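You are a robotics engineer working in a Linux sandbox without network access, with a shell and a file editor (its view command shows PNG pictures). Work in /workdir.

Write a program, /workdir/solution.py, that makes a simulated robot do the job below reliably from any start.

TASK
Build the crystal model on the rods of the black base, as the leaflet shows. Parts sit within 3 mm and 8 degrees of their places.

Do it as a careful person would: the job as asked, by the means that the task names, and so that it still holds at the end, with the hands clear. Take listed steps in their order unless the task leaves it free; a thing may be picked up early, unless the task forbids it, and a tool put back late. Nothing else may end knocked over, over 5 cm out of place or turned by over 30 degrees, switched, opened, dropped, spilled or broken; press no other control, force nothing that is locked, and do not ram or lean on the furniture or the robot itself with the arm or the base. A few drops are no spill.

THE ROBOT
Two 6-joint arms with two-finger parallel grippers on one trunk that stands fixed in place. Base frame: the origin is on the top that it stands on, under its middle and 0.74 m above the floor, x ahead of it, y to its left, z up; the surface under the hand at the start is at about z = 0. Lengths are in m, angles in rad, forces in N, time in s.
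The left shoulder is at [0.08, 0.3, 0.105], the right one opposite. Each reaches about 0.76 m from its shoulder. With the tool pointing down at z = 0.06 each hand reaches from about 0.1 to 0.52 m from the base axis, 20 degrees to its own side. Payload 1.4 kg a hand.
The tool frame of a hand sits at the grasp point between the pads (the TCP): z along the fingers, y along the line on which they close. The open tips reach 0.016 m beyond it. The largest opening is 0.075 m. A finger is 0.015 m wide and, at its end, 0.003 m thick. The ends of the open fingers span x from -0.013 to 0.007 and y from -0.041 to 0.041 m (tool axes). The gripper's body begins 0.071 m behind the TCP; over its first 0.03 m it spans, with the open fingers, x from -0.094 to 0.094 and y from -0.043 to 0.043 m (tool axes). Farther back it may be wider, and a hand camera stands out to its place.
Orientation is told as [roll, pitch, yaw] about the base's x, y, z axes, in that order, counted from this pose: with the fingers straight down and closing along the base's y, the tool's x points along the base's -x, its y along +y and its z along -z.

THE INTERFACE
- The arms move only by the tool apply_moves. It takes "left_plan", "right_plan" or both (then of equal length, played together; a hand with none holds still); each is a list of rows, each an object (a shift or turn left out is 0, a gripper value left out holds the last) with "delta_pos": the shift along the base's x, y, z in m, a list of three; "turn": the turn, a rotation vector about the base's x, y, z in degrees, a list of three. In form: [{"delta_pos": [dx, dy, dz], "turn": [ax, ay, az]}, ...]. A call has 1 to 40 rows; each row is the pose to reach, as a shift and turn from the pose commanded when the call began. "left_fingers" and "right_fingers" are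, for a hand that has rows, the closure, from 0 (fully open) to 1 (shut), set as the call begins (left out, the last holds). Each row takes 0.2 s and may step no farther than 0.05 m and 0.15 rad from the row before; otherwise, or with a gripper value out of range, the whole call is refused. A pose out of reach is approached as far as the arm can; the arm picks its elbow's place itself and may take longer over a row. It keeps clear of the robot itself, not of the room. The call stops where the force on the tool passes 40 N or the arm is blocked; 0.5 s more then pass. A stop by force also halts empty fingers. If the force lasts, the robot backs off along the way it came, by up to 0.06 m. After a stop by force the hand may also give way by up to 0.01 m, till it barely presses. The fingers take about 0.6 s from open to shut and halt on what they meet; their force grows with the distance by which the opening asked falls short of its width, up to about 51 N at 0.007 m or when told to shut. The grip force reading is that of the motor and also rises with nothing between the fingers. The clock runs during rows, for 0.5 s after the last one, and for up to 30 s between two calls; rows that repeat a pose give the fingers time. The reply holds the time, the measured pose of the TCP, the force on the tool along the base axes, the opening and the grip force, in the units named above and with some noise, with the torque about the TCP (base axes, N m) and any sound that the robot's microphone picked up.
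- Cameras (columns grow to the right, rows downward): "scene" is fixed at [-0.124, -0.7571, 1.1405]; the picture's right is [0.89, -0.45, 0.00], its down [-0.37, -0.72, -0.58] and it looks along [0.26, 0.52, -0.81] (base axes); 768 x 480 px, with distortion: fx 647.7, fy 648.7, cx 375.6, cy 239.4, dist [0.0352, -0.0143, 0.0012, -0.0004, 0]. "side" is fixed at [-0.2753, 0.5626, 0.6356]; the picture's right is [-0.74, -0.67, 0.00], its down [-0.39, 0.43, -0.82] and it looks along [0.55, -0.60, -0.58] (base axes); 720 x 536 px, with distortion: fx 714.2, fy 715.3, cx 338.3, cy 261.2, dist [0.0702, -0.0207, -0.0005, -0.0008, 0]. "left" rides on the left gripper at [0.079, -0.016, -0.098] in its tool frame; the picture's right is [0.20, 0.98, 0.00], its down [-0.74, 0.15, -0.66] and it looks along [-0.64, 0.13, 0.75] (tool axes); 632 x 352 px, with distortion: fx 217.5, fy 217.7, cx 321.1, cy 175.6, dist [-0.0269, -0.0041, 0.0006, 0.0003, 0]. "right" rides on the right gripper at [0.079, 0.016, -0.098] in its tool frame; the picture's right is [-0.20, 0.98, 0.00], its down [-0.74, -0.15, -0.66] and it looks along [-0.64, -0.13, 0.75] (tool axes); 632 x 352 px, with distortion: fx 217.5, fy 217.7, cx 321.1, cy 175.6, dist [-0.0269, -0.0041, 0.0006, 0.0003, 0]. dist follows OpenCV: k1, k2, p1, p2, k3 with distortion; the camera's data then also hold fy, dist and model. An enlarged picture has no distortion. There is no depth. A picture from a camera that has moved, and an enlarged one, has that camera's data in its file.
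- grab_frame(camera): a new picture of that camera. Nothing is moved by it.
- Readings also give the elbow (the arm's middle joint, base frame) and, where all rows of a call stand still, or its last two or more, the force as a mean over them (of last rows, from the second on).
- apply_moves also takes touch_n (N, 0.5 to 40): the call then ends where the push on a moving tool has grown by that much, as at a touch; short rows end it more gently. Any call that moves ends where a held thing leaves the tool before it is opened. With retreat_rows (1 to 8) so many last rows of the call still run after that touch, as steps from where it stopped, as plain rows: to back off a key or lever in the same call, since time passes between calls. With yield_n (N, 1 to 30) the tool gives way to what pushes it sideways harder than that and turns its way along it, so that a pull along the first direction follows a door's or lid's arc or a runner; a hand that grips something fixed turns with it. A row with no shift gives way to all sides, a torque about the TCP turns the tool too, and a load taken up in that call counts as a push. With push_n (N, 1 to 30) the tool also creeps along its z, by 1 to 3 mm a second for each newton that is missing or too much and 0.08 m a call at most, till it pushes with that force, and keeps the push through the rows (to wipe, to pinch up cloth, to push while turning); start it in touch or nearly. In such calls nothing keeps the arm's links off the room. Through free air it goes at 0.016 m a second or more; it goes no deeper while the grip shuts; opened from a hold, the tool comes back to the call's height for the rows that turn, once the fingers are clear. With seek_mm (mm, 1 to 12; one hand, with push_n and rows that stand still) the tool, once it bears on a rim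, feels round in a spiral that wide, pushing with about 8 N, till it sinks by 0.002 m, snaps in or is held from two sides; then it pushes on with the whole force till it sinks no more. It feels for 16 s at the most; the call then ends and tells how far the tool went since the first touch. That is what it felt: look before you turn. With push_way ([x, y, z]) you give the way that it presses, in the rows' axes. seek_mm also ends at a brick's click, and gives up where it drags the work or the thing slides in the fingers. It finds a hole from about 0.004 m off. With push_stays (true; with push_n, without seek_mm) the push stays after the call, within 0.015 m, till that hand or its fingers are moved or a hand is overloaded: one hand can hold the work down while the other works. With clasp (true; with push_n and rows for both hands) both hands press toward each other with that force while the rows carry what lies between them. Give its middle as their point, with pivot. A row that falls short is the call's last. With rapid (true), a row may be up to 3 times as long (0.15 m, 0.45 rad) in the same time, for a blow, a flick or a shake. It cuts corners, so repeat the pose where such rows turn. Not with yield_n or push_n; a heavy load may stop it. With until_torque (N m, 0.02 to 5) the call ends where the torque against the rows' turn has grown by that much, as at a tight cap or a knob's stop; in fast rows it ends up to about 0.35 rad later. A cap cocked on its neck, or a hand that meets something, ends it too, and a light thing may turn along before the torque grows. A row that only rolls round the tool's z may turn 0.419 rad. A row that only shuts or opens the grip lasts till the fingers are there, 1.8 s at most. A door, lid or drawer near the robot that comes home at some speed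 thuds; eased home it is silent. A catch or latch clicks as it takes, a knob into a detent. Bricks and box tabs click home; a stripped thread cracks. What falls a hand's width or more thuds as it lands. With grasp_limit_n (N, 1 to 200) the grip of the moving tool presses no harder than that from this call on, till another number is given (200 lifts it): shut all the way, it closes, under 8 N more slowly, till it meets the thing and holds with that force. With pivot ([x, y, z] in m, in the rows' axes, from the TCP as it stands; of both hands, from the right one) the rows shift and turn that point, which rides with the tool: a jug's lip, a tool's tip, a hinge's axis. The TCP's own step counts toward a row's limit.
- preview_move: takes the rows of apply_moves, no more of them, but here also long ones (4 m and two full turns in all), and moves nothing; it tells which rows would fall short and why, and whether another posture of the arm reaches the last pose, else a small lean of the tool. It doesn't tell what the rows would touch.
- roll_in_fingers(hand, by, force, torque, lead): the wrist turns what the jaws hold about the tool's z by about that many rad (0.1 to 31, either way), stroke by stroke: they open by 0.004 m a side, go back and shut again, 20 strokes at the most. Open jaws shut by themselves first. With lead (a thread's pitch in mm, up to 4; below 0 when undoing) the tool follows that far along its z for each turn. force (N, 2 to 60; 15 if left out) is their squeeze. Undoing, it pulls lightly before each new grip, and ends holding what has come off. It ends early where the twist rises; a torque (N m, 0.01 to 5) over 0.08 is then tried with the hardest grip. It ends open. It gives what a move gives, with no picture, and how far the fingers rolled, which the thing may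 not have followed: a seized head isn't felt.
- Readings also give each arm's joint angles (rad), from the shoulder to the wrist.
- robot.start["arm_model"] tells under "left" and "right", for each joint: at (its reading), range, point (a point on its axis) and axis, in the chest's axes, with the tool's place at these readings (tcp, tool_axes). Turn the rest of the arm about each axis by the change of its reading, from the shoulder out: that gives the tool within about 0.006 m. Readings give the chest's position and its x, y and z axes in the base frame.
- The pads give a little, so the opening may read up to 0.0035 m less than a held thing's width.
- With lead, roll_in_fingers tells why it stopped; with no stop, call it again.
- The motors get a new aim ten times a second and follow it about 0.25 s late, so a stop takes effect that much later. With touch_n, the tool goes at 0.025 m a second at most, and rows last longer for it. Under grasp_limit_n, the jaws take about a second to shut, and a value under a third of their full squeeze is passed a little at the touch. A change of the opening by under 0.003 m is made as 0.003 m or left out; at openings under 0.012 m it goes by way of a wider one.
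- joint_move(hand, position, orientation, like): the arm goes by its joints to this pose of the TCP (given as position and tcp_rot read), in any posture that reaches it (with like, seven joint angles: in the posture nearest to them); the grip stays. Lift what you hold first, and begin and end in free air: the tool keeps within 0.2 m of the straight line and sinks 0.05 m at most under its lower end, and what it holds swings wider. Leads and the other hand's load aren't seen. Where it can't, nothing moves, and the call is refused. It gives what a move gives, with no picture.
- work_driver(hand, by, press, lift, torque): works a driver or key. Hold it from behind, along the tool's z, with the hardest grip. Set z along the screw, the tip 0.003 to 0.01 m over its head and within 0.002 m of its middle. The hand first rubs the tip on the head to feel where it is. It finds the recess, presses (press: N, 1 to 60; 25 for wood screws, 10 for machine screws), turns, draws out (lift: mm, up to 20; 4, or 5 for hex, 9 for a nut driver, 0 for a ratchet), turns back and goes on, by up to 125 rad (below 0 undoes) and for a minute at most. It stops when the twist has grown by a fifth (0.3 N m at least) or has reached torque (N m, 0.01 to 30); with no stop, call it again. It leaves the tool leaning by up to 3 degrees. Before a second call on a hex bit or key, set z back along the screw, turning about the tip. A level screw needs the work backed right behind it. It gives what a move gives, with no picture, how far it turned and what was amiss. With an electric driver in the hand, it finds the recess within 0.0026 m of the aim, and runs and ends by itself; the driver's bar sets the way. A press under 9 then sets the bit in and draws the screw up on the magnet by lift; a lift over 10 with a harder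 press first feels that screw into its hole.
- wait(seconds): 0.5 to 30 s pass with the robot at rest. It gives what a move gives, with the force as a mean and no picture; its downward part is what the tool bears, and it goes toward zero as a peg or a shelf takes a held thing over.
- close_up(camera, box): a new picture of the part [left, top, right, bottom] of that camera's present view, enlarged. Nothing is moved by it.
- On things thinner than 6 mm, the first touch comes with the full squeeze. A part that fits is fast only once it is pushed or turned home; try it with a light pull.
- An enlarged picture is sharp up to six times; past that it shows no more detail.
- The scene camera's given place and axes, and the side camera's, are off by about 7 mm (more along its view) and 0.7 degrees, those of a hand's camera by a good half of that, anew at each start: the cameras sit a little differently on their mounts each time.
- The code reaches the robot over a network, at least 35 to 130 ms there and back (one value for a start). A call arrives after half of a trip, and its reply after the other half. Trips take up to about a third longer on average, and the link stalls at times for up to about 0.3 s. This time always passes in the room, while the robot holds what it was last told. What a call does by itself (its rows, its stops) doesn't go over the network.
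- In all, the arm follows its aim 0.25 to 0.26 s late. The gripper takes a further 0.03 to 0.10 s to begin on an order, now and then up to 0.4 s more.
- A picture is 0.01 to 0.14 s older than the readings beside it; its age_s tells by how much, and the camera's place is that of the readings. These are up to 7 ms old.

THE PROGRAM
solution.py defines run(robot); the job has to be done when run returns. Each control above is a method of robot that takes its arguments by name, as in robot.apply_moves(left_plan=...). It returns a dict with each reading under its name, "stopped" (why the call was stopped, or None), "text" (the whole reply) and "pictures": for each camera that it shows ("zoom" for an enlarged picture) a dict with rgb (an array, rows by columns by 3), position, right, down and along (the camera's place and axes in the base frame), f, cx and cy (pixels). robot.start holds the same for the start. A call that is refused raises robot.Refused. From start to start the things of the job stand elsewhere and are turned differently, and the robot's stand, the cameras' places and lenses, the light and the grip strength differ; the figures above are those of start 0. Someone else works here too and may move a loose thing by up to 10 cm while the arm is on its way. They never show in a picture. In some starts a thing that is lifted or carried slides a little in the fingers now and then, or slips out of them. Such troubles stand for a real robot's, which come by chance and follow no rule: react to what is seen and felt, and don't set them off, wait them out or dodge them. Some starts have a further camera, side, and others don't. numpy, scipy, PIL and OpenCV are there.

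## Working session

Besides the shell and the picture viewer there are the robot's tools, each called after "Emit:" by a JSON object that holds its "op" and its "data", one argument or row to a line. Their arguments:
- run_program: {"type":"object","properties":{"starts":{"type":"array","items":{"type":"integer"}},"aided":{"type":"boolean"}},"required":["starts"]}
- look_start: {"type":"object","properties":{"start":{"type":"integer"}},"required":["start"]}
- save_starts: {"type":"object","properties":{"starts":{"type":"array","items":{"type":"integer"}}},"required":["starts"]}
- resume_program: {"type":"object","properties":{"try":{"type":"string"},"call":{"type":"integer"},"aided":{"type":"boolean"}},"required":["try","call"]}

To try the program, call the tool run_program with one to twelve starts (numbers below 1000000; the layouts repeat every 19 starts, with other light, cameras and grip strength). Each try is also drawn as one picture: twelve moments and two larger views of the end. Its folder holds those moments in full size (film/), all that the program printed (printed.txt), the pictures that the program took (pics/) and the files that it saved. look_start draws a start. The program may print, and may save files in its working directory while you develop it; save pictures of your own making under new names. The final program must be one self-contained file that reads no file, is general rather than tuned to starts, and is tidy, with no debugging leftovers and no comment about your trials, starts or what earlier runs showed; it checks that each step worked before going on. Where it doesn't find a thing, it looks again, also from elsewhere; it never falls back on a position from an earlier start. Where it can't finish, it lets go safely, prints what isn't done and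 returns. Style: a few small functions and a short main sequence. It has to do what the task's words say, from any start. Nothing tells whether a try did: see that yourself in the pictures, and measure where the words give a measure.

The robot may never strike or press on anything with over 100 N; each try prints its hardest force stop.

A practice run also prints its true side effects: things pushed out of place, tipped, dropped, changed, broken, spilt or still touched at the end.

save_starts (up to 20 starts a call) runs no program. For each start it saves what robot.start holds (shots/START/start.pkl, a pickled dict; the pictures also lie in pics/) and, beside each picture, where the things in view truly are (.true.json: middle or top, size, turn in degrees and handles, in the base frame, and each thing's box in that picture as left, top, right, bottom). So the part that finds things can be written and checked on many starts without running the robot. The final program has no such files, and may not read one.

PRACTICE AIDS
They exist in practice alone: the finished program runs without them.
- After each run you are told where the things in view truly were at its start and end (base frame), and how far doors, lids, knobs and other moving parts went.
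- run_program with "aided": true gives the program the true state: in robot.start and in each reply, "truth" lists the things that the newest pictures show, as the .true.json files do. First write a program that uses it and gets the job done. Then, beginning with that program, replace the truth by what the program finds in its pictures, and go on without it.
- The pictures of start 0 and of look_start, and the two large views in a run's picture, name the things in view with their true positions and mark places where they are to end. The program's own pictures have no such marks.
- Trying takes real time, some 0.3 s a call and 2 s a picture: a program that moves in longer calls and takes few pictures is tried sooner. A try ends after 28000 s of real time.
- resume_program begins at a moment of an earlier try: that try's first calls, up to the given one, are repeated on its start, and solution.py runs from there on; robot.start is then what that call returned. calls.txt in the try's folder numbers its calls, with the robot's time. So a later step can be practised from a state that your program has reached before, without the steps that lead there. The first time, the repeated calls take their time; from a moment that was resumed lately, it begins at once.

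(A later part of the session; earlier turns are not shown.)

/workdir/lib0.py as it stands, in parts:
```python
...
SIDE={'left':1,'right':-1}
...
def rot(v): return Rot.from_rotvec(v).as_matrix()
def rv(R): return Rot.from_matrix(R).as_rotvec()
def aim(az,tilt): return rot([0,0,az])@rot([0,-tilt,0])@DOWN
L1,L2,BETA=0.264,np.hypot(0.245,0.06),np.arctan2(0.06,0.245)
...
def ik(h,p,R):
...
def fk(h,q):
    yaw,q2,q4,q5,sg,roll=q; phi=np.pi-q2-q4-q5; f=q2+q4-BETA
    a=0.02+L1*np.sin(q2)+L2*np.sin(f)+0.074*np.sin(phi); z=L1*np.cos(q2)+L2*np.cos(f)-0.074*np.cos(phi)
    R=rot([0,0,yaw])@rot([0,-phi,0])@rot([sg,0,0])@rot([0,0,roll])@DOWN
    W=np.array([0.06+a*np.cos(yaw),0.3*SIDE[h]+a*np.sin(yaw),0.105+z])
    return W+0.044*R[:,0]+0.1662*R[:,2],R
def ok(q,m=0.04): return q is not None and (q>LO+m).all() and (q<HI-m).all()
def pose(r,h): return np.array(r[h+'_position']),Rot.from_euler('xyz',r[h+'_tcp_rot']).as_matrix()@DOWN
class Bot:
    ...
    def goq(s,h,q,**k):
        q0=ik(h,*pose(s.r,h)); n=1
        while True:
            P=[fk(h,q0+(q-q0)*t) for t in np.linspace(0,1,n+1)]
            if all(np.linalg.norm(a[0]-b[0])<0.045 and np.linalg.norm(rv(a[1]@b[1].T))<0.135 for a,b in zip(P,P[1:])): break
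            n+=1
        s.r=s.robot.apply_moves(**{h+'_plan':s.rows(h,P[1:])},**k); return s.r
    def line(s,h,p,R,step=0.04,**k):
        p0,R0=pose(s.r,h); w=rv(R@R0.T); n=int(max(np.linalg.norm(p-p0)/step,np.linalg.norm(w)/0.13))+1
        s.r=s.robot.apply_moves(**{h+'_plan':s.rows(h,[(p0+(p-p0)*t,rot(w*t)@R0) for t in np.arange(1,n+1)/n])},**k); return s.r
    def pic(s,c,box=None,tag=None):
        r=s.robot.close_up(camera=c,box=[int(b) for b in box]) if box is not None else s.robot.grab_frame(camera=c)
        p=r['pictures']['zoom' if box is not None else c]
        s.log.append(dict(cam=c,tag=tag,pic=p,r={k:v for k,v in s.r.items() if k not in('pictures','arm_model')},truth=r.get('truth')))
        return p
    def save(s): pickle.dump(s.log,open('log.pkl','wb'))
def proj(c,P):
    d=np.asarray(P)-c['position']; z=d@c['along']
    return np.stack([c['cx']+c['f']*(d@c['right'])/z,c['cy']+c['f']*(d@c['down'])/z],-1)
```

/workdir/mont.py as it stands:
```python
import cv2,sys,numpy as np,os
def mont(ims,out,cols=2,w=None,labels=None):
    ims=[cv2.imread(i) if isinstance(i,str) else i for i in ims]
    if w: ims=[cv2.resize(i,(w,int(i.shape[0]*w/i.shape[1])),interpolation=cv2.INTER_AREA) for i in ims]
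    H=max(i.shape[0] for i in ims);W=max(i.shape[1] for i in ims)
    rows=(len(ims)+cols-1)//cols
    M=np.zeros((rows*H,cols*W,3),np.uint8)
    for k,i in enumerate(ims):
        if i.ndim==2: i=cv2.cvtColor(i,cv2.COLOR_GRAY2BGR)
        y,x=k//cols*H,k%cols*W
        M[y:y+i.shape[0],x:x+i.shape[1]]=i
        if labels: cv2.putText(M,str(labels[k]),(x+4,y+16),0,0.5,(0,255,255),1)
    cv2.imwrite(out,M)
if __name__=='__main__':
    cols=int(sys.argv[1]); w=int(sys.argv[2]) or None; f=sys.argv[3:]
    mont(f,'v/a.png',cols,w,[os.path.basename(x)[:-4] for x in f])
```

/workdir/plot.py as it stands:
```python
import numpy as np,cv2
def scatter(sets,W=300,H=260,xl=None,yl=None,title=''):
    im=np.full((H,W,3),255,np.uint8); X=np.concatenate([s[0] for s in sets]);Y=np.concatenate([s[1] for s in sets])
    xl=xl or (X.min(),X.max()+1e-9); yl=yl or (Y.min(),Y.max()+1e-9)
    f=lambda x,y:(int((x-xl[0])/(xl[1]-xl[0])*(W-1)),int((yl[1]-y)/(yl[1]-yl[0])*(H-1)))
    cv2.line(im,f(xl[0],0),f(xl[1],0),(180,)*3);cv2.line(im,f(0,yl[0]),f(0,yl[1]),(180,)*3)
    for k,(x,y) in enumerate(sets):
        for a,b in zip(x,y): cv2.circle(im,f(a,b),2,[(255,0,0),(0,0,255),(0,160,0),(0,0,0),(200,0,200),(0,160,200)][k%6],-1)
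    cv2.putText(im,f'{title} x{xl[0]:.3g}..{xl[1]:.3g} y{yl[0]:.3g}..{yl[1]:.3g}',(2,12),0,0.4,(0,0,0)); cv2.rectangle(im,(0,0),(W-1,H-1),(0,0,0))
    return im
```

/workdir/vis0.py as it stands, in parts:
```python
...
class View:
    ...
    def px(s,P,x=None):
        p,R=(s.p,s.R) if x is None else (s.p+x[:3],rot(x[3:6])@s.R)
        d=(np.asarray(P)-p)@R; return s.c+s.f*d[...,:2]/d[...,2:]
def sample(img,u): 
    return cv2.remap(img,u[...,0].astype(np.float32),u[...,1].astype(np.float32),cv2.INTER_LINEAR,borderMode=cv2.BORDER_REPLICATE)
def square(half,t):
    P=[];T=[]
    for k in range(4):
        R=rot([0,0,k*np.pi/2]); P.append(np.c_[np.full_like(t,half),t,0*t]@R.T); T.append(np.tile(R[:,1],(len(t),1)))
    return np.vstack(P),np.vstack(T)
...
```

Emit:
{"op": "run_program", "data": {
  "starts": [32]
}}

```text
start 32: the program ran to its end; ended at 50 s after 54 calls; force stops 0; side effects: none; picture: runs/006_start32/film.png
truly, at the start (base frame, m): model base middle [0.421, -0.09, 0.067], turned -91.0 degrees; green ball middle [0.275, 0.259, 0.017], turned 124.0 degrees; green ball middle [0.441, 0.228, 0.029], turned 178.0 degrees; white spacer middle [0.448, 0.112, 0.04], turned -99.0 degrees; green ball middle [0.513, 0.195, 0.017], turned 5.0 degrees; green ball middle [0.29, 0.124, 0.017], turned -14.0 degrees; white spacer middle [0.458, 0.171, 0.04], turned -99.0 degrees; green ball middle [0.299, -0.197, 0.017], turned 80.0 degrees; green ball middle [0.508, -0.34, 0.017], turned 35.0 degrees; white spacer middle [0.416, -0.397, 0.04], turned -94.0 degrees; green ball middle [0.288, -0.078, 0.017], turned -55.0 degrees; green ball middle [0.405, -0.459, 0.029], turned -59.0 degrees; white spacer middle [0.421, -0.337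, 0.04], turned -94.0 degrees; orange spacer middle [0.46, 0.033, 0.023], turned 63.0 degrees; purple ball middle [0.375, -0.313, 0.027], turned -103.0 degrees; peg board middle [0.384, -0.364, 0.012], turned -94.0 degrees
truly, at the end (base frame, m): model base middle [0.421, -0.09, 0.067], turned -91.0 degrees; green ball middle [0.275, 0.259, 0.017], turned 124.0 degrees; green ball middle [0.441, 0.228, 0.029], turned 178.0 degrees; white spacer middle [0.448, 0.112, 0.04], turned -99.0 degrees; green ball middle [0.513, 0.195, 0.017], turned 5.0 degrees; green ball middle [0.29, 0.124, 0.017], turned -14.0 degrees; white spacer middle [0.458, 0.171, 0.04], turned -99.0 degrees; green ball middle [0.299, -0.197, 0.017], turned 80.0 degrees; green ball middle [0.508, -0.34, 0.017], turned 35.0 degrees; white spacer middle [0.416, -0.397, 0.04], turned -94.0 degrees; green ball middle [0.288, -0.078, 0.017], turned -55.0 degrees; green ball middle [0.405, -0.459, 0.029], turned -59.0 degrees; white spacer middle [0.421, -0.337, 0.04], turned -94.0 degrees; orange spacer middle [0.46, 0.033, 0.023], turned 63.0 degrees; purple ball middle [0.375, -0.313, 0.027], turned -103.0 degrees; peg board middle [0.384, -0.364, 0.012], turned -94.0 degrees
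```

```bash
cd /workdir; cat runs/006*/out.txt
```

```text
up [ 0.  0. 15.] [-2.2  1.9  3.1] [-2.7  0.5 -1.3] [-3.9, -2.4, -0.9] 5.5 
dn [0. 0. 0.] [-1.4  2.2  6.1] [-0.4 -0.8  5. ] [2.7, 1.2, 2.2] 6.3 
up [ 0.  0. 15.] [-2.1  2.3  2.1] [-2.1  1.  -1.7] [-4.4, -3.1, -2.5] 7.1 
dn [0. 0. 0.] [-1.1  2.4  2.1] [-0.7 -0.6  3.7] [1.2, 1.3, 1.8] 7.9 
up [ 0.  0. 15.] [-1.7  2.1  1.7] [-2.3  0.6 -3. ] [-3.1, -2.4, -1.9] 8.7 
dn [0. 0. 0.] [-1.6  2.2  1.6] [-0.6 -0.   1.6] [3.3, 2.2, 2.9] 9.4 
up [ 0.  0. 15.] [-2.   1.7  1.2] [-2.2  0.6 -3.4] [-2.4, -1.5, -2.5] 10.2 
dnslow [0. 0. 0.] [-1.5  1.7  0.9] [-1.  -0.2  2.3] [2.3, 2.3, 1.7] 11.8 
up [ 0.  0. 15.] [-2.   1.6 -0.2] [-1.7  0.1 -3.2] [-2.5, -2.1, -1.9] 12.6 
dnslow [0. 0. 0.] [-1.8  1.2 -1.1] [-0.6 -0.   1.8] [1.9, 2.2, 1.1] 14.2 
up [ 0.  0. 15.] [-1.6  1.2 -1.7] [-2.2  0.3 -2.5] [-1.9, -1.6, -1.5] 15.0 
step [ 0.  0. 13.] [-1.4  1.2  0.3] [-1.8  0.4 -0. ] [-3.3, -2.0, -2.0] 15.8 
step [ 0.  0. 11.] [-1.4  1.2  2.3] [-1.8  0.3  2. ] [-0.9, 0.8, -0.1] 16.6 
step [0. 0. 9.] [-1.1  1.1  4.3] [-0.5  0.2  3.6] [-0.3, 1.0, 1.7] 17.4 
step [0. 0. 7.] [-1.9  0.6  1.7] [-0.5 -0.4  4.6] [1.4, 0.8, 1.6] 18.1 
step [0. 0. 5.] [-1.5  0.8  0.7] [-0.8 -0.3  3.1] [1.8, 1.5, 0.9] 18.9 
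step [0. 0. 3.] [-1.4  0.9  0.4] [-0.3 -0.1  3.1] [1.9, 1.5, 1.8] 19.7 
step [0. 0. 1.] [-1.4  1.1  0.5] [ 0.1 -0.1  3.4] [1.2, 1.2, 1.3] 20.6 
step [ 0.  0. -1.] [-1.3  1.1  0.7] [ 0.2 -0.4  3.3] [1.5, 1.2, 0.8] 21.4 
step [ 0.  0. -3.] [-1.2  1.7  0.6] [-0.3  0.1  3.2] [1.4, 0.6, 0.6] 22.2 
step [ 0.  0. -5.] [-1.1  1.3  0.1] [-0.  -0.9  3.8] [2.2, 1.6, 1.8] 23.0 
step [ 0.  0. -7.] [-0.9  1.5 -0.3] [-0.3 -0.5  2.6] [2.4, 2.0, 1.6] 23.8 
step [ 0.  0. -9.] [-1.6  1.3 -1.9] [-0.3 -1.1  2.9] [2.3, 1.9, 0.8] 24.6 
step [  0.   0. -11.] [-1.8  1.6 -2.2] [-0.4 -1.   3.4] [2.7, 1.2, 1.0] 25.3 
step [  0.   0. -13.] [-1.5  2.  -1.7] [-0.4 -0.5  2.5] [1.6, 2.2, 1.2] 26.1 
still [  0.   0. -13.] [-1.5  2.  -1.7] [-0.5 -0.4  2.4] [2.3, 2.5, 1.1] 27.7 
still [  0.   0. -13.] [-1.6  2.  -1.7] [-0.5 -0.4  2.3] [2.2, 1.3, 0.8] 29.3 
still [  0.   0. -13.] [-1.6  1.9 -1.8] [-0.6 -0.4  2.2] [2.5, 2.0, 0.7] 30.9 
x [  0.7   0.  -13. ] [-2.   1.5 -1.8] [-1.  -0.4  2.2] [2.9, 1.7, 0.9] 31.7 
x [  1.4   0.  -13. ] [-2.2  1.2 -1.8] [-1.5  0.3  2.2] [2.5, 0.5, 1.1] 32.5 
x [  2.1   0.  -13. ] [-2.4  1.5 -1.6] [-1.1 -0.1  2.6] [0.8, 0.3, 0.4] 33.2 
x [  2.8   0.  -13. ] [-3.   1.2 -1.5] [-1.8 -0.3  2.2] [-0.5, 0.9, -1.5] 34.0 
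x [  3.5   0.  -13. ] [-3.2  0.5 -1.8] [-2.5 -0.2  2.2] [-4.0, -1.9, -2.1] 34.8 
x [  4.2   0.  -13. ] [-4.   0.6 -1.6] [-3.1 -0.1  0.8] [-1.5, 0.0, -1.0] 35.6 
x [  4.9   0.  -13. ] [-4.   0.8 -0.6] [-3.8 -0.1  0.8] [-3.2, -0.6, -2.1] 36.4 
x [  5.6   0.  -13. ] [-4.6  0.8 -0.6] [-4.  -0.3 -0. ] [-2.4, -2.5, -1.1] 37.2 
y [  5.6   0.7 -13. ] [-3.9  0.6  0.3] [-3.2  0.7 -0.2] [-4.2, -1.8, -2.1] 38.0 
y [  5.6   1.4 -13. ] [-3.9 -0.1  0.4] [-3.2 -0.  -0.2] [-2.3, -2.0, -1.9] 38.8 
y [  5.6   2.1 -13. ] [-3.9 -0.4  0.5] [-2.1  0.3 -0.1] [-4.0, -1.9, -1.9] 39.6 
y [  5.6   2.8 -13. ] [-3.8 -0.4  0.6] [-2.1 -0.4 -0. ] [-3.6, -2.4, -1.9] 40.3 
y [  5.6   3.5 -13. ] [-3.1 -0.7  0.8] [-1.5  0.1 -0.4] [-2.2, -2.0, -2.5] 41.1 
y [  5.6   4.2 -13. ] [-2.5 -0.8  0.3] [-1.4 -0.6 -0.4] [-2.7, -2.5, -2.0] 41.9 
y [  5.6   4.9 -13. ] [-1.6 -0.1  2.1] [-1.  -0.1 -0.1] [-1.6, -2.7, -1.3] 42.7 
y [  5.6   5.6 -13. ] [-1.2 -0.7  1.3] [-1.  -0.7 -0.1] [-5.0, -4.1, -3.7] 43.5 
up [5.6 5.6 2. ] [-0.5 -0.4  1.8] [-2.3 -0.3 -4. ] [-4.2, -2.0, -2.2] 44.3 
touch [  5.6   5.6 -13. ] [-0.3 -1.7 16. ] [-1.5 -0.9  9.3] [-4.7, -3.5, -3.2] 45.5 stopped in row 3 (left hand): the force on the tool changed by as much as was asked; the commanded pose now lies on the row's line, as far along as the tool got
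up [5.6 5.6 2. ] [-0.9 -1.6 18.7] [-1.  -0.7  9.9] [-5.8, -4.3, -4.3] 46.5 
touch [  5.6   5.6 -13. ] [-1.4 -2.1 32.2] [-2.   0.3 23. ] [-5.0, -2.3, -3.6] 47.6 stopped in row 3 (left hand): the force on the tool changed by as much as was asked; the commanded pose now lies on the row's line, as far along as the tool got
up [5.6 5.6 2. ] [-0.8 -1.7 36.6] [-0.8 -0.2 24.8] [-4.5, -2.9, -3.0] 48.4 
touch [  5.6   5.6 -13. ] [-0.9 -2.1 50.4] [-1.3  0.3 36.8] [-5.4, -3.9, -4.4] 49.6 stopped in row 3 (left hand): the force on the tool changed by as much as was asked; the commanded pose now lies on the row's line, as far along as the tool got
```

```bash
cd /workdir; cat > t9.py <<'E'
from vis0 import *
D=pickle.load(open('cal.pkl','rb'))
def measure(v,x,c,yaw):
    Rb=rot([0,0,yaw]); obs=[]
    P,T=square(0.045,np.linspace(-0.038,0.038,40)); Pw=P@Rb.T+c; Tw=T@Rb.T
    w=max(0.7,v.f*0.0005/np.linalg.norm(c-v.p)); g=cv2.GaussianBlur(v.grey,(0,0),w); rng=2
    u=v.px(Pw,x); t=v.px(Pw+Tw*1e-4,x)-u; n=t[:,::-1]*[1,-1]/np.linalg.norm(t,axis=1)[:,None]
    o=np.arange(-rng*w-3*w,rng*w+3*w+.01,w/4); pr=sample(g,u[:,None]+o[None,:,None]*n[:,None])
    r=np.minimum(pr[:,12:-12]-pr[:,:-24],pr[:,12:-12]-pr[:,24:]); k=r.argmax(1); i=np.arange(len(k))
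    good=(r[i,k]>8)&(k>0)&(k<r.shape[1]-1)&(u>3).all(1)&(u<np.array(g.shape[::-1])-4).all(1); k=k+12
    a,b,d=pr[i,k-3],pr[i,k],pr[i,k+3]; off=o[k]+0.75*w*np.clip(0.5*(a-d)/np.minimum(a-2*b+d,-1e-3),-1,1)
    L=(P[good],(u+off[:,None]*n)[good],n[good])
    img=cv2.GaussianBlur(v.rgb.astype(np.float32),(0,0),0.6); RO=[]
    for C,H in [(a,0.115) for a in square(0.045,np.array([0.045]))[0]]+[(np.zeros(3),0.065)]:
        for s in (-1,1):
            z=np.linspace(0.01,H,30); A=C@Rb.T+c+np.c_[0*z,0*z,z]; sd=np.cross([0,0,1],A[0]-v.p-x[:3]); sd/=np.linalg.norm(sd)
            u=v.px(A+s*0.003*sd,x); t=v.px(A+s*0.003*sd+[0,0,1e-4],x)-u; n=t[:,::-1]*[1,-1]/np.linalg.norm(t,axis=1)[:,None]
            o=np.arange(-3,3.01,0.25); pr=sample(img,u[:,None]+o[None,:,None]*n[:,None]); gr=np.linalg.norm(pr[:,4:]-pr[:,:-4],axis=2); k=gr.argmax(1); i=np.arange(len(k))
            good=(gr[i,k]>15)&(k>0)&(k<gr.shape[1]-1)&(u>3).all(1)&(u<np.array(g.shape[::-1])-4).all(1)
            RO.append((C,z[good],s*sd,(u+o[k+2][:,None]*n)[good],n[good]))
    return L,RO
for run,c,yaw in (('004_start24',[0.4,0.022,0.012],-94),('004_start32',[0.421,-0.09,0.012],-91)):
  c=np.array(c); yaw=np.radians(yaw); Rb=rot([0,0,yaw])
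  for h in SIDE:
    V=[]
    for l,x,n,e in D[run]:
        if l['cam']==h: v=View(l['pic']); V.append((v,x,*measure(v,x,c,yaw)))
    def res(v,x,L,RO,g):
        f0,c0=v.f,v.c; v.f=f0*(1+g[0]); v.c=c0+g[3:5]*f0/217.5
        out=[((v.px(L[0]*(1+g[1])@Rb.T+c,x)-L[1])*L[2]).sum(1)]
        for C,z,sd,u,n in RO: out.append(0.5*((v.px(C@Rb.T+c+np.c_[0*z,0*z,z]+sd*(0.003+g[2]*0.01),x)-u)*n).sum(1))
        v.f,v.c=f0,c0
        return np.concatenate(out)
    from scipy.sparse import lil_matrix
    N=[len(res(v,x,L,RO,np.zeros(5))) for v,x,L,RO in V]; S=lil_matrix((sum(N),6*len(V)+5)); a=0
    for i,n in enumerate(N): S[a:a+n,6*i:6*i+6]=1; a+=n
    S[:,-5:]=1
    F=lambda z:np.concatenate([res(v,z[6*i:6*i+6],L,RO,z[-5:]) for i,(v,x,L,RO) in enumerate(V)])
    from scipy.optimize._numdiff import approx_derivative
    z=np.r_[np.concatenate([a[1] for a in V]),np.zeros(5)]
    for it in range(15):
        r=F(z); J=approx_derivative(F,z,sparsity=S,abs_step=1e-6,method='2-point').toarray(); w=1/(1+(r/0.2)**2)
        z=z-np.linalg.solve(J.T@(J*w[:,None]),J.T@(w*r))
    print(run,h,'f',z[-5].round(4),'line half',(45*(1+z[-4])).round(2),'rod r',(3+z[-3]*10).round(2),'c',z[-2:].round(2),'med',np.median(abs(F(z))).round(3))
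    d=z[:-5].reshape(-1,6)-[a[1] for a in V]; print('  change',(d[:,:3]*1000).std(0).round(2),np.degrees(d[:,3:]).std(0).round(2))
    k=0
    for j,(l,x,n,e) in enumerate(D[run]):
        if l['cam']==h: D[run][j]=(l,z[6*k:6*k+6],n,e); k+=1
pickle.dump(D,open('cal2.pkl','wb'))
E
python3 t9.py; sed -i 's/cal.pkl/cal2.pkl/' t7.py; python3 t7.py | cut -c1-250
```

```text
004_start24 left f -0.0003 line half 44.5 rod r 2.89 c [ 0.05 -0.17] med 0.109
  change [1.3  1.32 1.17] [0.08 0.15 0.07]
004_start24 right f -0.0052 line half 44.52 rod r 2.91 c [ 0.18 -0.95] med 0.109
  change [1.01 1.94 0.74] [0.1  0.08 0.06]
004_start32 left f -0.0023 line half 44.51 rod r 2.95 c [ 0.26 -0.38] med 0.107
  change [0.92 1.53 0.75] [0.1  0.08 0.05]
004_start32 right f -0.0018 line half 44.48 rod r 2.9 c [-0.09  0.06] med 0.113
  change [0.77 1.77 0.52] [0.03 0.05 0.06]
004_start24 left  rms mm [0.73 0.64 1.52] deg [0.25 0.13 0.17] | dq [-0.7  0.1 -0.2 -0.1  1.2 -1.7] mount [1.  1.3 1.5] [-0.7 -0.4  0. ] sc 0.007 sag [0. 0. 0. 0.] bl [0. 0. 0. 0. 0. 0.]
004_start24 left s rms mm [0.53 0.66 1.26] deg [0.21 0.15 0.16] | dq [-0.6 -0.4 -0.7 -0.3  1.2 -1.8] mount [0.5 1.2 2.2] [-0.6 -0.4  0. ] sc 0.007 sag [ 0.7  1.2 -0.7 -0.1] bl [0. 0. 0. 0. 0. 0.]
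004_start24 left sb rms mm [0.46 0.52 1.2 ] deg [0.2  0.15 0.11] | dq [-0.7 -0.2 -0.7 -0.4  1.2 -1.7] mount [0.3 1.2 2.2] [-0.7 -0.4  0. ] sc 0.004 sag [ 0.4  1.5 -0.6 -0.1] bl [-0.12  0.07  0.04  0.03 -0.03 -0.11]
004_start24 right  rms mm [0.84 0.77 0.73] deg [0.1  0.11 0.16] | dq [-0.5  0.2 -0.3  2.1 -1.3 -3.4] mount [ 3.7  0.4 -3.9] [-0.3 -0.2  0.1] sc 0.014 sag [0. 0. 0. 0.] bl [0. 0. 0. 0. 0. 0.]
004_start24 right s rms mm [0.78 0.79 0.54] deg [0.1  0.13 0.16] | dq [-0.5  0.4 -1.2  2.1 -1.3 -3.4] mount [ 3.8  0.2 -2.3] [-0.2 -0.2  0.1] sc 0.012 sag [-0.2  1.2 -0.4 -0. ] bl [0. 0. 0. 0. 0. 0.]
004_start24 right sb rms mm [0.47 0.52 0.49] deg [0.12 0.16 0.14] | dq [-0.5  0.5 -0.9  1.8 -1.3 -3.5] mount [ 3.4  0.4 -1.7] [-0.2 -0.2  0.1] sc 0.009 sag [-0.2  0.9 -0.6 -0.1] bl [-0.1  -0.04 -0.01  0.02  0.04 -0.07]
004_start32 left  rms mm [2.02 1.22 2.68] deg [0.35 0.28 0.2 ] | dq [ 0.5 -0.1  0.7 -1.2 -2.4 -0.6] mount [-9.3  0.2  8.5] [-0.3 -0.7  0. ] sc -0.002 sag [0. 0. 0. 0.] bl [0. 0. 0. 0. 0. 0.]
004_start32 left s rms mm [2.12 1.07 2.14] deg [0.31 0.25 0.18] | dq [ 0.5 -1.3  2.2 -1.8 -2.4 -0.6] mount [-10.8   0.2   7.1] [-0.3 -0.5  0. ] sc -0.003 sag [ 1.4 -1.2  0.1  0.1] bl [0. 0. 0. 0. 0. 0.]
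004_start32 left sb rms mm [2.   0.96 2.06] deg [0.31 0.26 0.17] | dq [ 0.5 -1.3  2.3 -2.1 -2.4 -0.5] mount [-11.2   0.1   7.2] [-0.3 -0.5  0. ] sc -0.006 sag [ 1.4 -0.9  0.   0.2] bl [-0.08 -0.08 -0.08 -0.01 -0.09 -0.11]
004_start32 right  rms mm [0.69 0.96 1.97] deg [0.32 0.23 0.21] | dq [ 1.  -0.5  1.1 -2.  -1.8  0.3] mount [ 3.7 -5.6 -1. ] [-0.1 -0.8  0.2] sc -0.009 sag [0. 0. 0. 0.] bl [0. 0. 0. 0. 0. 0.]
004_start32 right s rms mm [0.66 0.73 1.2 ] deg [0.3  0.18 0.2 ] | dq [ 1.  -1.   1.7 -2.2 -1.8  0.3] mount [ 3.2 -5.6 -2.8] [-0.1 -0.7  0.1] sc -0.009 sag [ 1.5 -0.1  0.5  0.3] bl [0. 0. 0. 0. 0. 0.]
004_start32 right sb rms mm [0.68 0.58 1.17] deg [0.3  0.16 0.15] | dq [ 1.  -1.1  2.2 -2.3 -1.9  0.3] mount [ 3.  -5.7 -2.7] [-0.2 -0.7  0.1] sc -0.009 sag [ 1.6 -1.   0.4  0.3] bl [ 0.01 -0.02 -0.01 -0.07  0.05 -0.16]
```

```bash
cd /workdir; cat > t10.py <<'E'
from vis0 import *
from plot import *
from mont import mont
D=pickle.load(open('cal2.pkl','rb')); ims=[]
for run,c in (('004_start24',[0.4,0.022,0.012]),('004_start32',[0.421,-0.09,0.012])):
  c=np.array(c)
  for h in SIDE:
    O=[]
    for l,x,n,e in D[run]:
        if l['cam']!=h: continue
        v=View(l['pic']); p,R=pose(l['r'],h); q=ik(h,p,R)
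        O.append((q,R.T@(v.p-p),R.T@v.R,v.p+x[:3],rot(x[3:])@v.R))
    def pred(z,q,mp,mR,e):
        p,R=fk(h,q+z[:6]+e); return p+R@(mp+z[6:9]),R@rot(z[9:12])@mR
    def res(z):
        out=[]
        for i,(q,mp,mR,tp,tR) in enumerate(O):
            e=z[15+6*i:21+6*i]; cp,cR=pred(z,q,mp,mR,e)
            B=rot([0,0,z[14]]); tp2=B@(tp-c)+c+[z[12],z[13],0]; tR2=B@tR; cc=c+[z[12],z[13],0.05]
            out.append(np.r_[(cR@tR2.T@(cc-tp2)+cp-cc)*1000/0.2,np.degrees(rv(cR@tR2.T))/0.05,e/0.005])
        return np.r_[np.ravel(out),z[:6]/0.05,z[6:9]/0.004,z[9:12]/0.01,z[12:14]/0.0005,z[14]/0.005]
    s=least_squares(res,np.zeros(15+6*len(O))); E=np.degrees(s.x[15:].reshape(-1,6)); Q=np.array([o[0] for o in O])
    phi=np.pi-Q[:,1]-Q[:,2]-Q[:,3]; f=Q[:,1]+Q[:,2]-BETA
    t5=0.1*np.sin(phi); t4=0.45*np.sin(f)+t5; t2=0.7*np.sin(Q[:,1])+t4
    print(E.std(0).round(2),(s.x[6:9]*1000).round(1))
    for j,x in enumerate((Q[:,0],Q[:,1],Q[:,2],phi,Q[:,4],Q[:,5])): ims.append(scatter([(x,E[:,j])],280,200,None,(-1,1),str(j)))
mont(ims,'v/a.png',6)
E
python3 t10.py
```

```text
[0.17 0.19 0.28 0.18 0.23 0.17] [-1.5  2.2  2. ]
[0.23 0.12 0.22 0.18 0.1  0.17] [ 1.7 -0.2 -0.1]
[0.25 0.28 0.35 0.45 0.31 0.24] [-10.5   2.2   7.8]
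[0.3  0.3  0.24 0.16 0.3  0.2 ] [ 2.8 -6.4 -4.8]
```

View /workdir/v/a.png

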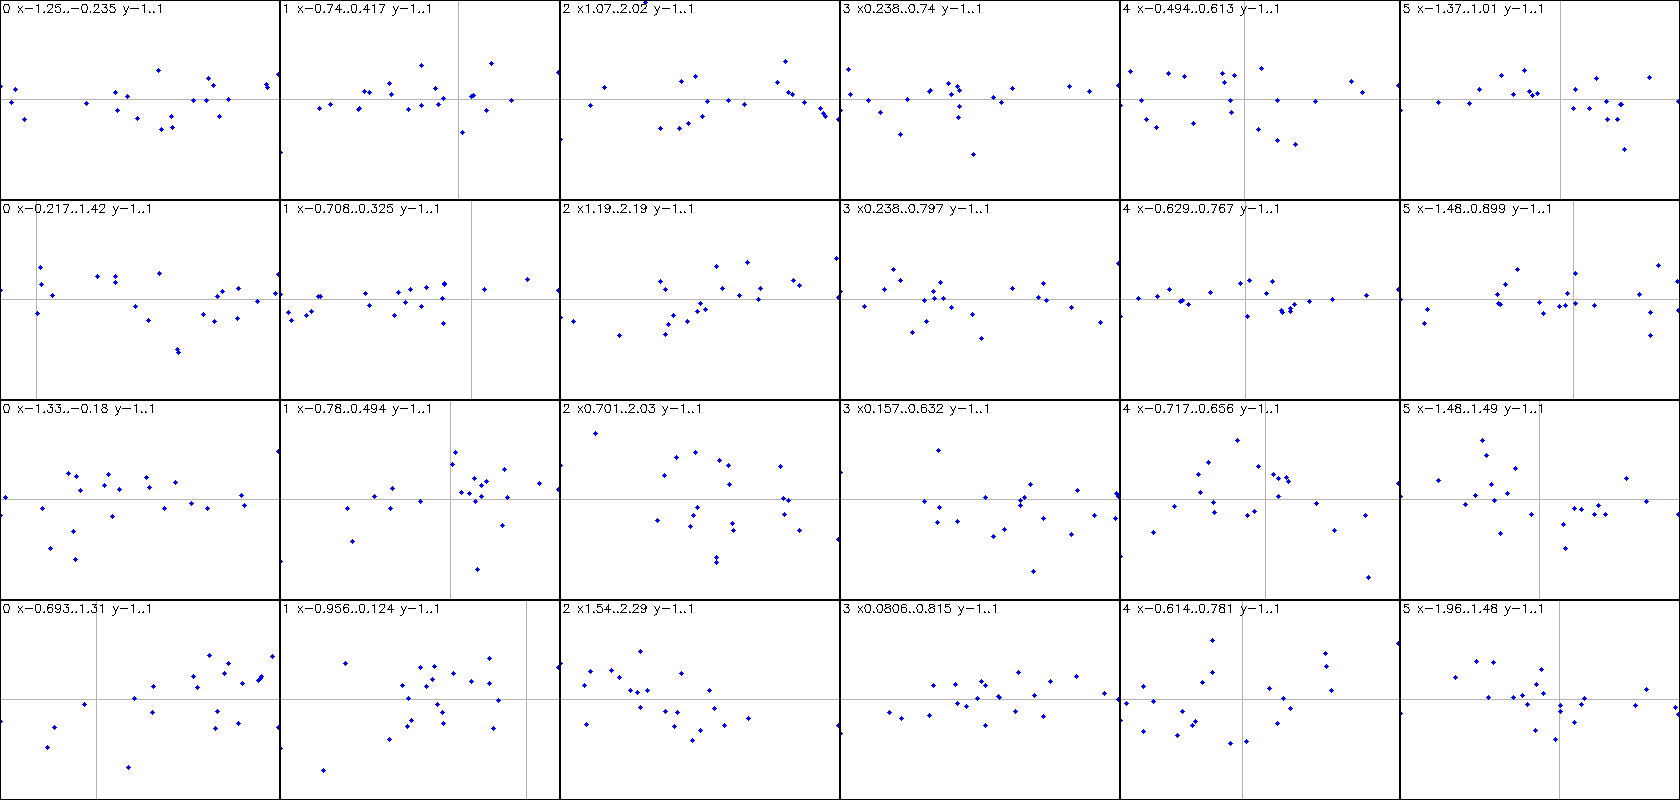

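```bash
cd /workdir; cat > t11.py <<'E'
from vis0 import *
from mont import mont
ims=[]
for run in ('004_start24','004_start32'):
    L=pickle.load(open(f'runs/{run}/log.pkl','rb'))
    for h in SIDE:
        V=[View(l['pic']) for l in L if l['tag']=='cal' and l['cam']==h]
        m=np.median([v.grey for v in V[:7]],axis=0); m=np.clip(m*1.5,0,255).astype(np.uint8)
        im=cv2.cvtColor(cv2.resize(m[110:300,150:490],None,fx=2.5,fy=2.5,interpolation=cv2.INTER_CUBIC),cv2.COLOR_GRAY2BGR)
        l=[l for l in L if l['tag']=='cal' and l['cam']==h][0]; p,R=pose(l['r'],h)
        for P in [[0,0,0],[0,.0375,0],[0,-.0375,0],[0,.039,.016],[0,-.039,.016]]:
            u=(V[0].px(p+R@P)-[150,110]+0.5)*2.5-0.5; cv2.circle(im,tuple(u.round().astype(int).tolist()),2,(0,0,255),-1)
        ims.append(im)
mont(ims,'v/a.png',2)
E
python3 t11.py
```

```text
(no output)
```

View /workdir/v/a.png

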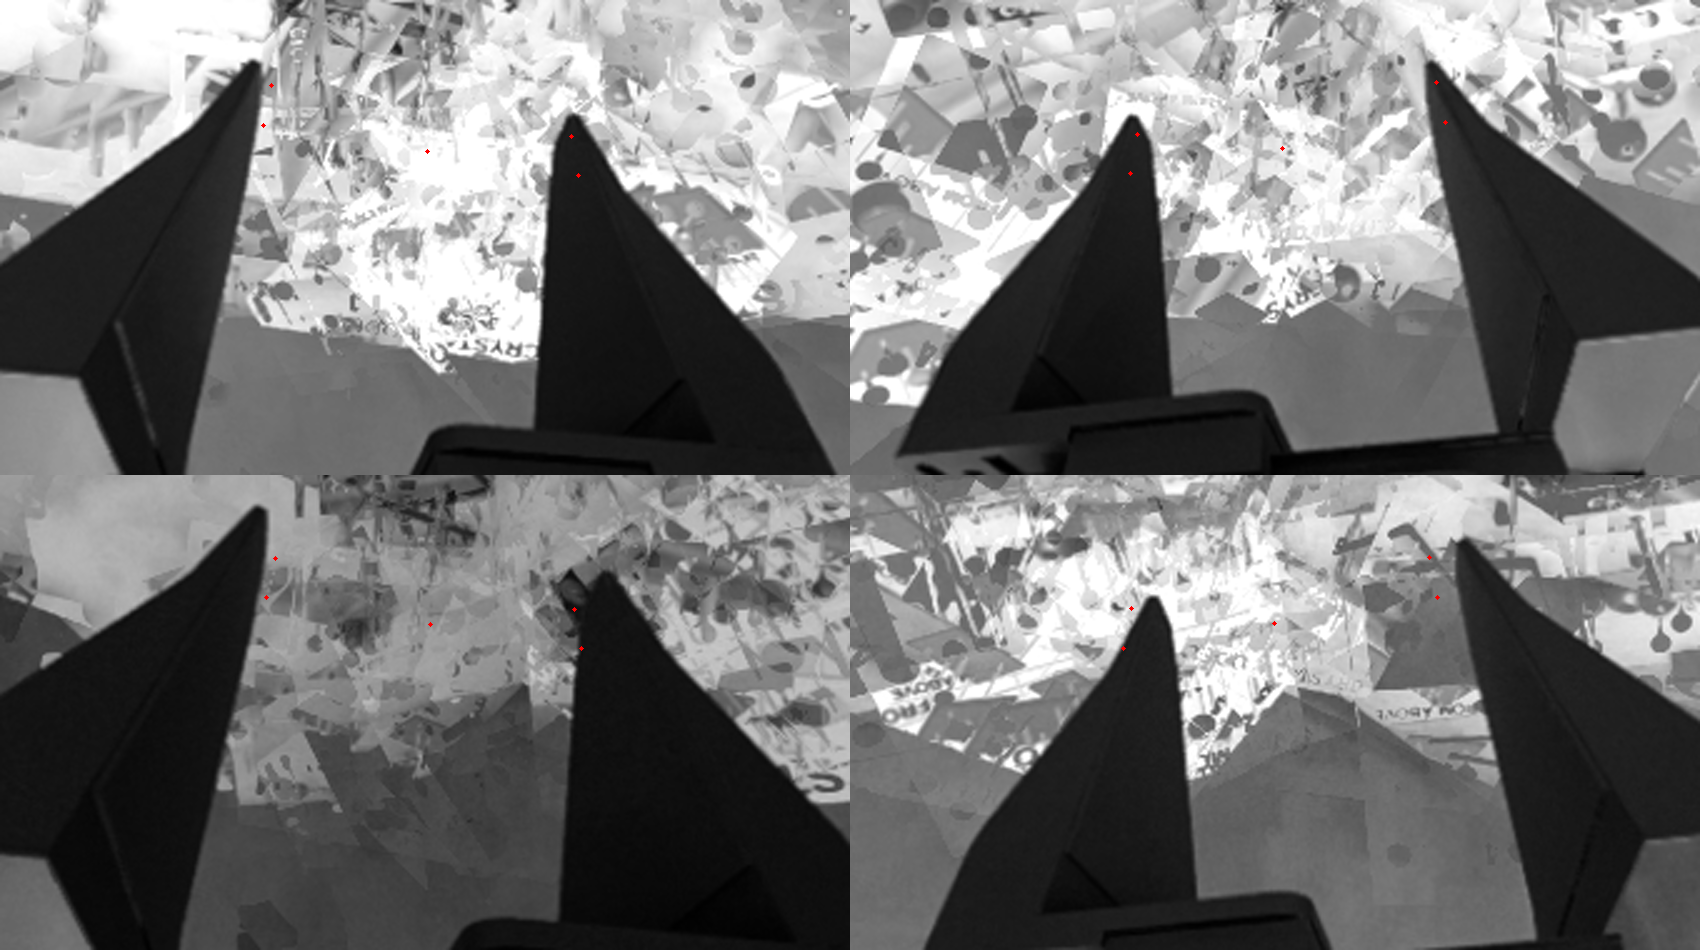

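```bash
cd /workdir; cat > t12.py <<'E'
from vis0 import *
def tips(grey,guess):
    out=[]
    for u in guess:
        x0,y0=int(u[0])-35,int(u[1])-30; g=cv2.resize(grey[y0:y0+70,x0:x0+70],None,fx=4,fy=4,interpolation=cv2.INTER_CUBIC)
        lo=np.percentile(g[-60:],10); hi=np.median(g[:100]); m=cv2.morphologyEx((g<lo+0.4*(hi-lo)).astype(np.uint8),cv2.MORPH_OPEN,np.ones((5,5),np.uint8))
        n,lab,st,_=cv2.connectedComponentsWithStats(m); k=1+np.argmax(np.bincount(lab[-60:].ravel(),minlength=n)[1:])
        y,x=np.nonzero(lab==k); t=y<y.min()+8
        out.append([x0+(x[t].mean()+0.5)/4-0.5,y0+(y.min())/4-0.5])
    return np.array(out)
if __name__=='__main__':
  A=[]
  for i in range(19):
    s=pickle.load(open(f'shots/{i}/start.pkl','rb'))
    for h in SIDE:
        v=View(s['pictures'][h]); p,R=pose(s,h); Y=np.array([[0,-.039,0],[0,.039,0]])
        u=tips(v.grey,v.px(p+(Y+[0.004,0,0.016])@R.T))
        r=least_squares(lambda x:(v.px(p+(Y+x)@R.T)-u).ravel(),np.zeros(3)); A.append(np.r_[r.x*1000,abs(r.fun).max()])
  A=np.array(A); g=A[:,3]<1.5; print(A.round(1).T); print(g.sum(),np.median(A[g],0),A[g].mean(0),A[g].std(0))
  for run in ('004_start24','004_start32'):
    L=pickle.load(open(f'runs/{run}/log.pkl','rb'))
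    for h in SIDE:
        l=[l for l in L if l['tag']=='cal' and l['cam']==h]; V=[View(a['pic']) for a in l]; p,R=pose(l[0]['r'],h); v=V[0]
        for k in (0,7,14):
            u=tips(np.percentile([v.grey for v in V[k:k+7]],70,axis=0).astype(np.float32),v.px(p+(Y+[0.004,0,0.016])@R.T))
            r=least_squares(lambda x:(v.px(p+(Y+x)@R.T)-u).ravel(),np.zeros(3)); print(run,h,(r.x*1000).round(1),abs(r.fun).max().round(2))
E
python3 t12.py
```

```text
[[  7.5  23.2   6.6  21.8   9.3   1.4   9.3   1.3  -0.1   6.    8.1   4.3   0.2   4.4  25.6  14.7   2.2   5.3   7.6  16.2   8.3  11.9   7.7   6.7  12.9  -0.1   8.7   6.3   0.1   3.8   3.    7.
    1.7  -2.5   0.8   4.8  11.9   4.2]
 [  2.1   9.9  -9.7  -3.8  -1.5  -1.1   6.   -3.7  -1.    2.    2.   -0.7   3.3  -1.7 -12.2   2.4   3.5  -4.1  -3.5   8.1   0.4   4.6   2.9  -2.4   0.    1.3  -3.4   3.8   1.3  -2.1  -0.3   2.5
   -1.8  -0.   -1.4  -2.3  -0.7  -3.7]
 [ 16.1  -7.1  19.5  -7.4  11.4  11.9  17.9  18.7  13.9  17.3  16.4  15.8  16.6  14.1  -6.3  12.1  21.3  21.3  19.8  -0.6  22.1  13.6  17.9  15.2  14.6  15.   19.   15.3  19.3  11.7  15.5  16.9
   13.7  23.   18.2  15.2  13.9  18.9]
 [  0.4   2.9   2.1   3.9   0.2   0.1   0.5   0.1   0.3   0.    0.3   0.5   0.4   0.6   9.5   9.5   0.    0.4   0.1   5.5   3.8   0.2   0.2   0.3   0.    1.    9.7   0.4   0.1   1.9   3.6   0.6
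    0.3   3.    0.1   0.1   0.3   0. ]]
27 [ 5.2772 -0.67   16.0621  0.2529] [ 5.2922  0.2219 16.3014  0.2761] [3.8238 2.7579 2.5594 0.2185]
004_start24 left [ 8.6 -3.5 12.8] 0.35
004_start24 left [ 8.8 -3.5 12.7] 0.12
004_start24 left [ 8.7 -3.6 12.5] 0.12
004_start24 right [ 4.1 -0.4 19.2] 0.32
004_start24 right [ 4.1 -0.4 19.1] 0.31
004_start24 right [ 4.2 -0.3 18.8] 0.04
004_start32 left [19.  -1.8  5.7] 0.22
004_start32 left [19.  -1.9  5.8] 0.48
004_start32 left [19.1 -1.8  5.7] 0.47
004_start32 right [ 4.5  8.  14.2] 0.71
004_start32 right [ 4.4  8.1 14.1] 0.58
004_start32 right [ 4.2  8.  14.2] 0.6
```

```bash
cd /workdir; cat > e3.py <<'E'
def run(robot):
    b=Bot(robot); rng=np.random.default_rng(1)
    for h in SIDE:
        p,R=pose(b.r,h); b.line(h,np.array([p[0]-0.08,p[1],0.2]),aim(0,0.3))
    h='right'; sc=robot.start['pictures']['scene']
    for ax,sg,fing in ((1,1,0),(1,-1,0),(0,-1,0),(0,1,0),(0,1,1),(2,1,0),(2,1,1)):
        best=None
        for k in range(6000):
            p=np.array([rng.uniform(0.0,0.4),rng.uniform(-0.62,-0.35),rng.uniform(0.2,0.35)])
            d=sc['position']-p; d/=np.linalg.norm(d); e=np.cross(d,rng.normal(size=3)); e/=np.linalg.norm(e); M=np.zeros((3,3))
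            M[:,ax]=sg*d; M[:,(ax+1)%3]=e; M[:,(ax+2)%3]=np.cross(sg*d,e); q=ik(h,p,M); u=proj(sc,p-0.09*M[:,2])
            if not ok(q,0.05) or abs(q[0])>1.6 or (p-0.2*M[:,2])[2]<0.14 or not(120<u[0]<650 and 100<u[1]<380): continue
            c=np.abs(q-ik(h,*pose(b.r,h))).sum()+2*q[0]
            if best is None or c<best[0]: best=(c,q,u,p)
        if best is None: print('none',ax,sg); continue
        try: b.goq(h,best[1],right_fingers=fing)
        except robot.Refused as e: print(e); continue
        w=sc['f']*0.15/np.linalg.norm(sc['position']-best[3]); u=best[2]
        b.pic('scene',[*np.maximum(u-w,0),*(u+w)],tag=(ax,sg,fing))
    b.save()
E
cat lib0.py e3.py > solution.py
```

```text
(no output)
```

Emit:
{"op": "run_program", "data": {
  "starts": [24]
}}

```text
start 24: the program ran to its end; ended at 25 s after 12 calls; force stops 0; side effects: none; picture: runs/007_start24/film.png
truly, at the start (base frame, m): model base middle [0.4, 0.022, 0.067], turned -94.0 degrees; green ball middle [0.504, 0.231, 0.017], turned 107.0 degrees; green ball middle [0.396, 0.455, 0.017], turned 110.0 degrees; white spacer middle [0.417, 0.185, 0.04], turned -91.0 degrees; green ball middle [0.356, 0.125, 0.017], turned 4.0 degrees; green ball middle [0.272, 0.326, 0.017], turned -144.0 degrees; white spacer middle [0.419, 0.245, 0.04], turned -91.0 degrees; green ball middle [0.279, -0.277, 0.017], turned 23.0 degrees; green ball middle [0.507, -0.257, 0.017], turned 174.0 degrees; white spacer middle [0.401, -0.234, 0.04], turned -93.0 degrees; green ball middle [0.282, -0.032, 0.017], turned 100.0 degrees; green ball middle [0.276, -0.345, 0.017], turned -40.0 degrees; white spacer middle [0.404, -0.174, 0.04], turned -93.0 degrees; orange spacer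 middle [0.484, 0.131, 0.023], turned 38.0 degrees; purple ball middle [0.411, -0.368, 0.015], turned 56.0 degrees; peg board middle [0.384, 0.276, 0.012], turned -91.0 degrees
truly, at the end (base frame, m): model base middle [0.4, 0.022, 0.067], turned -94.0 degrees; green ball middle [0.504, 0.231, 0.017], turned 107.0 degrees; green ball middle [0.396, 0.455, 0.017], turned 110.0 degrees; white spacer middle [0.417, 0.185, 0.04], turned -91.0 degrees; green ball middle [0.356, 0.125, 0.017], turned 4.0 degrees; green ball middle [0.272, 0.326, 0.017], turned -144.0 degrees; white spacer middle [0.419, 0.245, 0.04], turned -91.0 degrees; green ball middle [0.279, -0.277, 0.017], turned 23.0 degrees; green ball middle [0.507, -0.257, 0.017], turned 174.0 degrees; white spacer middle [0.401, -0.234, 0.04], turned -93.0 degrees; green ball middle [0.282, -0.032, 0.017], turned 100.0 degrees; green ball middle [0.276, -0.345, 0.017], turned -40.0 degrees; white spacer middle [0.404, -0.174, 0.04], turned -93.0 degrees; orange spacer middle [0.484, 0.131, 0.023], turned 38.0 degrees; purple ball middle [0.411, -0.368, 0.015], turned 56.0 degrees; peg board middle [0.384, 0.276, 0.012], turned -91.0 degrees
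none 2 1
none 2 1
```

```bash
cd /workdir; cat > t13.py <<'E'
from vis0 import *
from mont import mont
import glob
L=pickle.load(open(glob.glob('runs/007*/log.pkl')[0],'rb')); ims=[]
for l in L:
    v=View(l['pic']); p,R=pose(l['r'],'right'); ax=l['tag'][0]; print(l['tag'],l['r']['stopped'])
    a,bb={0:(1,2),1:(0,2),2:(0,1)}[ax]
    A=np.arange(-0.12,0.12,0.0004); B=np.arange(0.04,-0.22,-0.0004) if ax<2 else np.arange(0.12,-0.12,-0.0004)
    P=np.zeros((len(B),len(A),3)); P[...,a]=A[None]; P[...,bb]=B[:,None]
    im=sample(np.clip((v.rgb[:,:,::-1]/255.)**0.5*255,0,255).astype(np.uint8),v.px(p+P@R.T))
    for t in np.arange(-0.22,0.12,0.02):
        x=int(round((t+0.12)/0.0004)); y=int(round((B[0]-t)/0.0004)); col=(0,0,255) if abs(t)<1e-6 else (0,200,200)
        im[::4,x:x+1 if x>=0 else 0]=col; im[y:y+1 if y>=0 else 0,::4]=col
    ims.append(im)
mont(ims,'v/a.png',3,labels=[l['tag'] for l in L])
E
python3 t13.py
```

```text
(1, 1, 0) None
(1, -1, 0) None
(0, -1, 0) None
(0, 1, 0) None
(0, 1, 1) None
```

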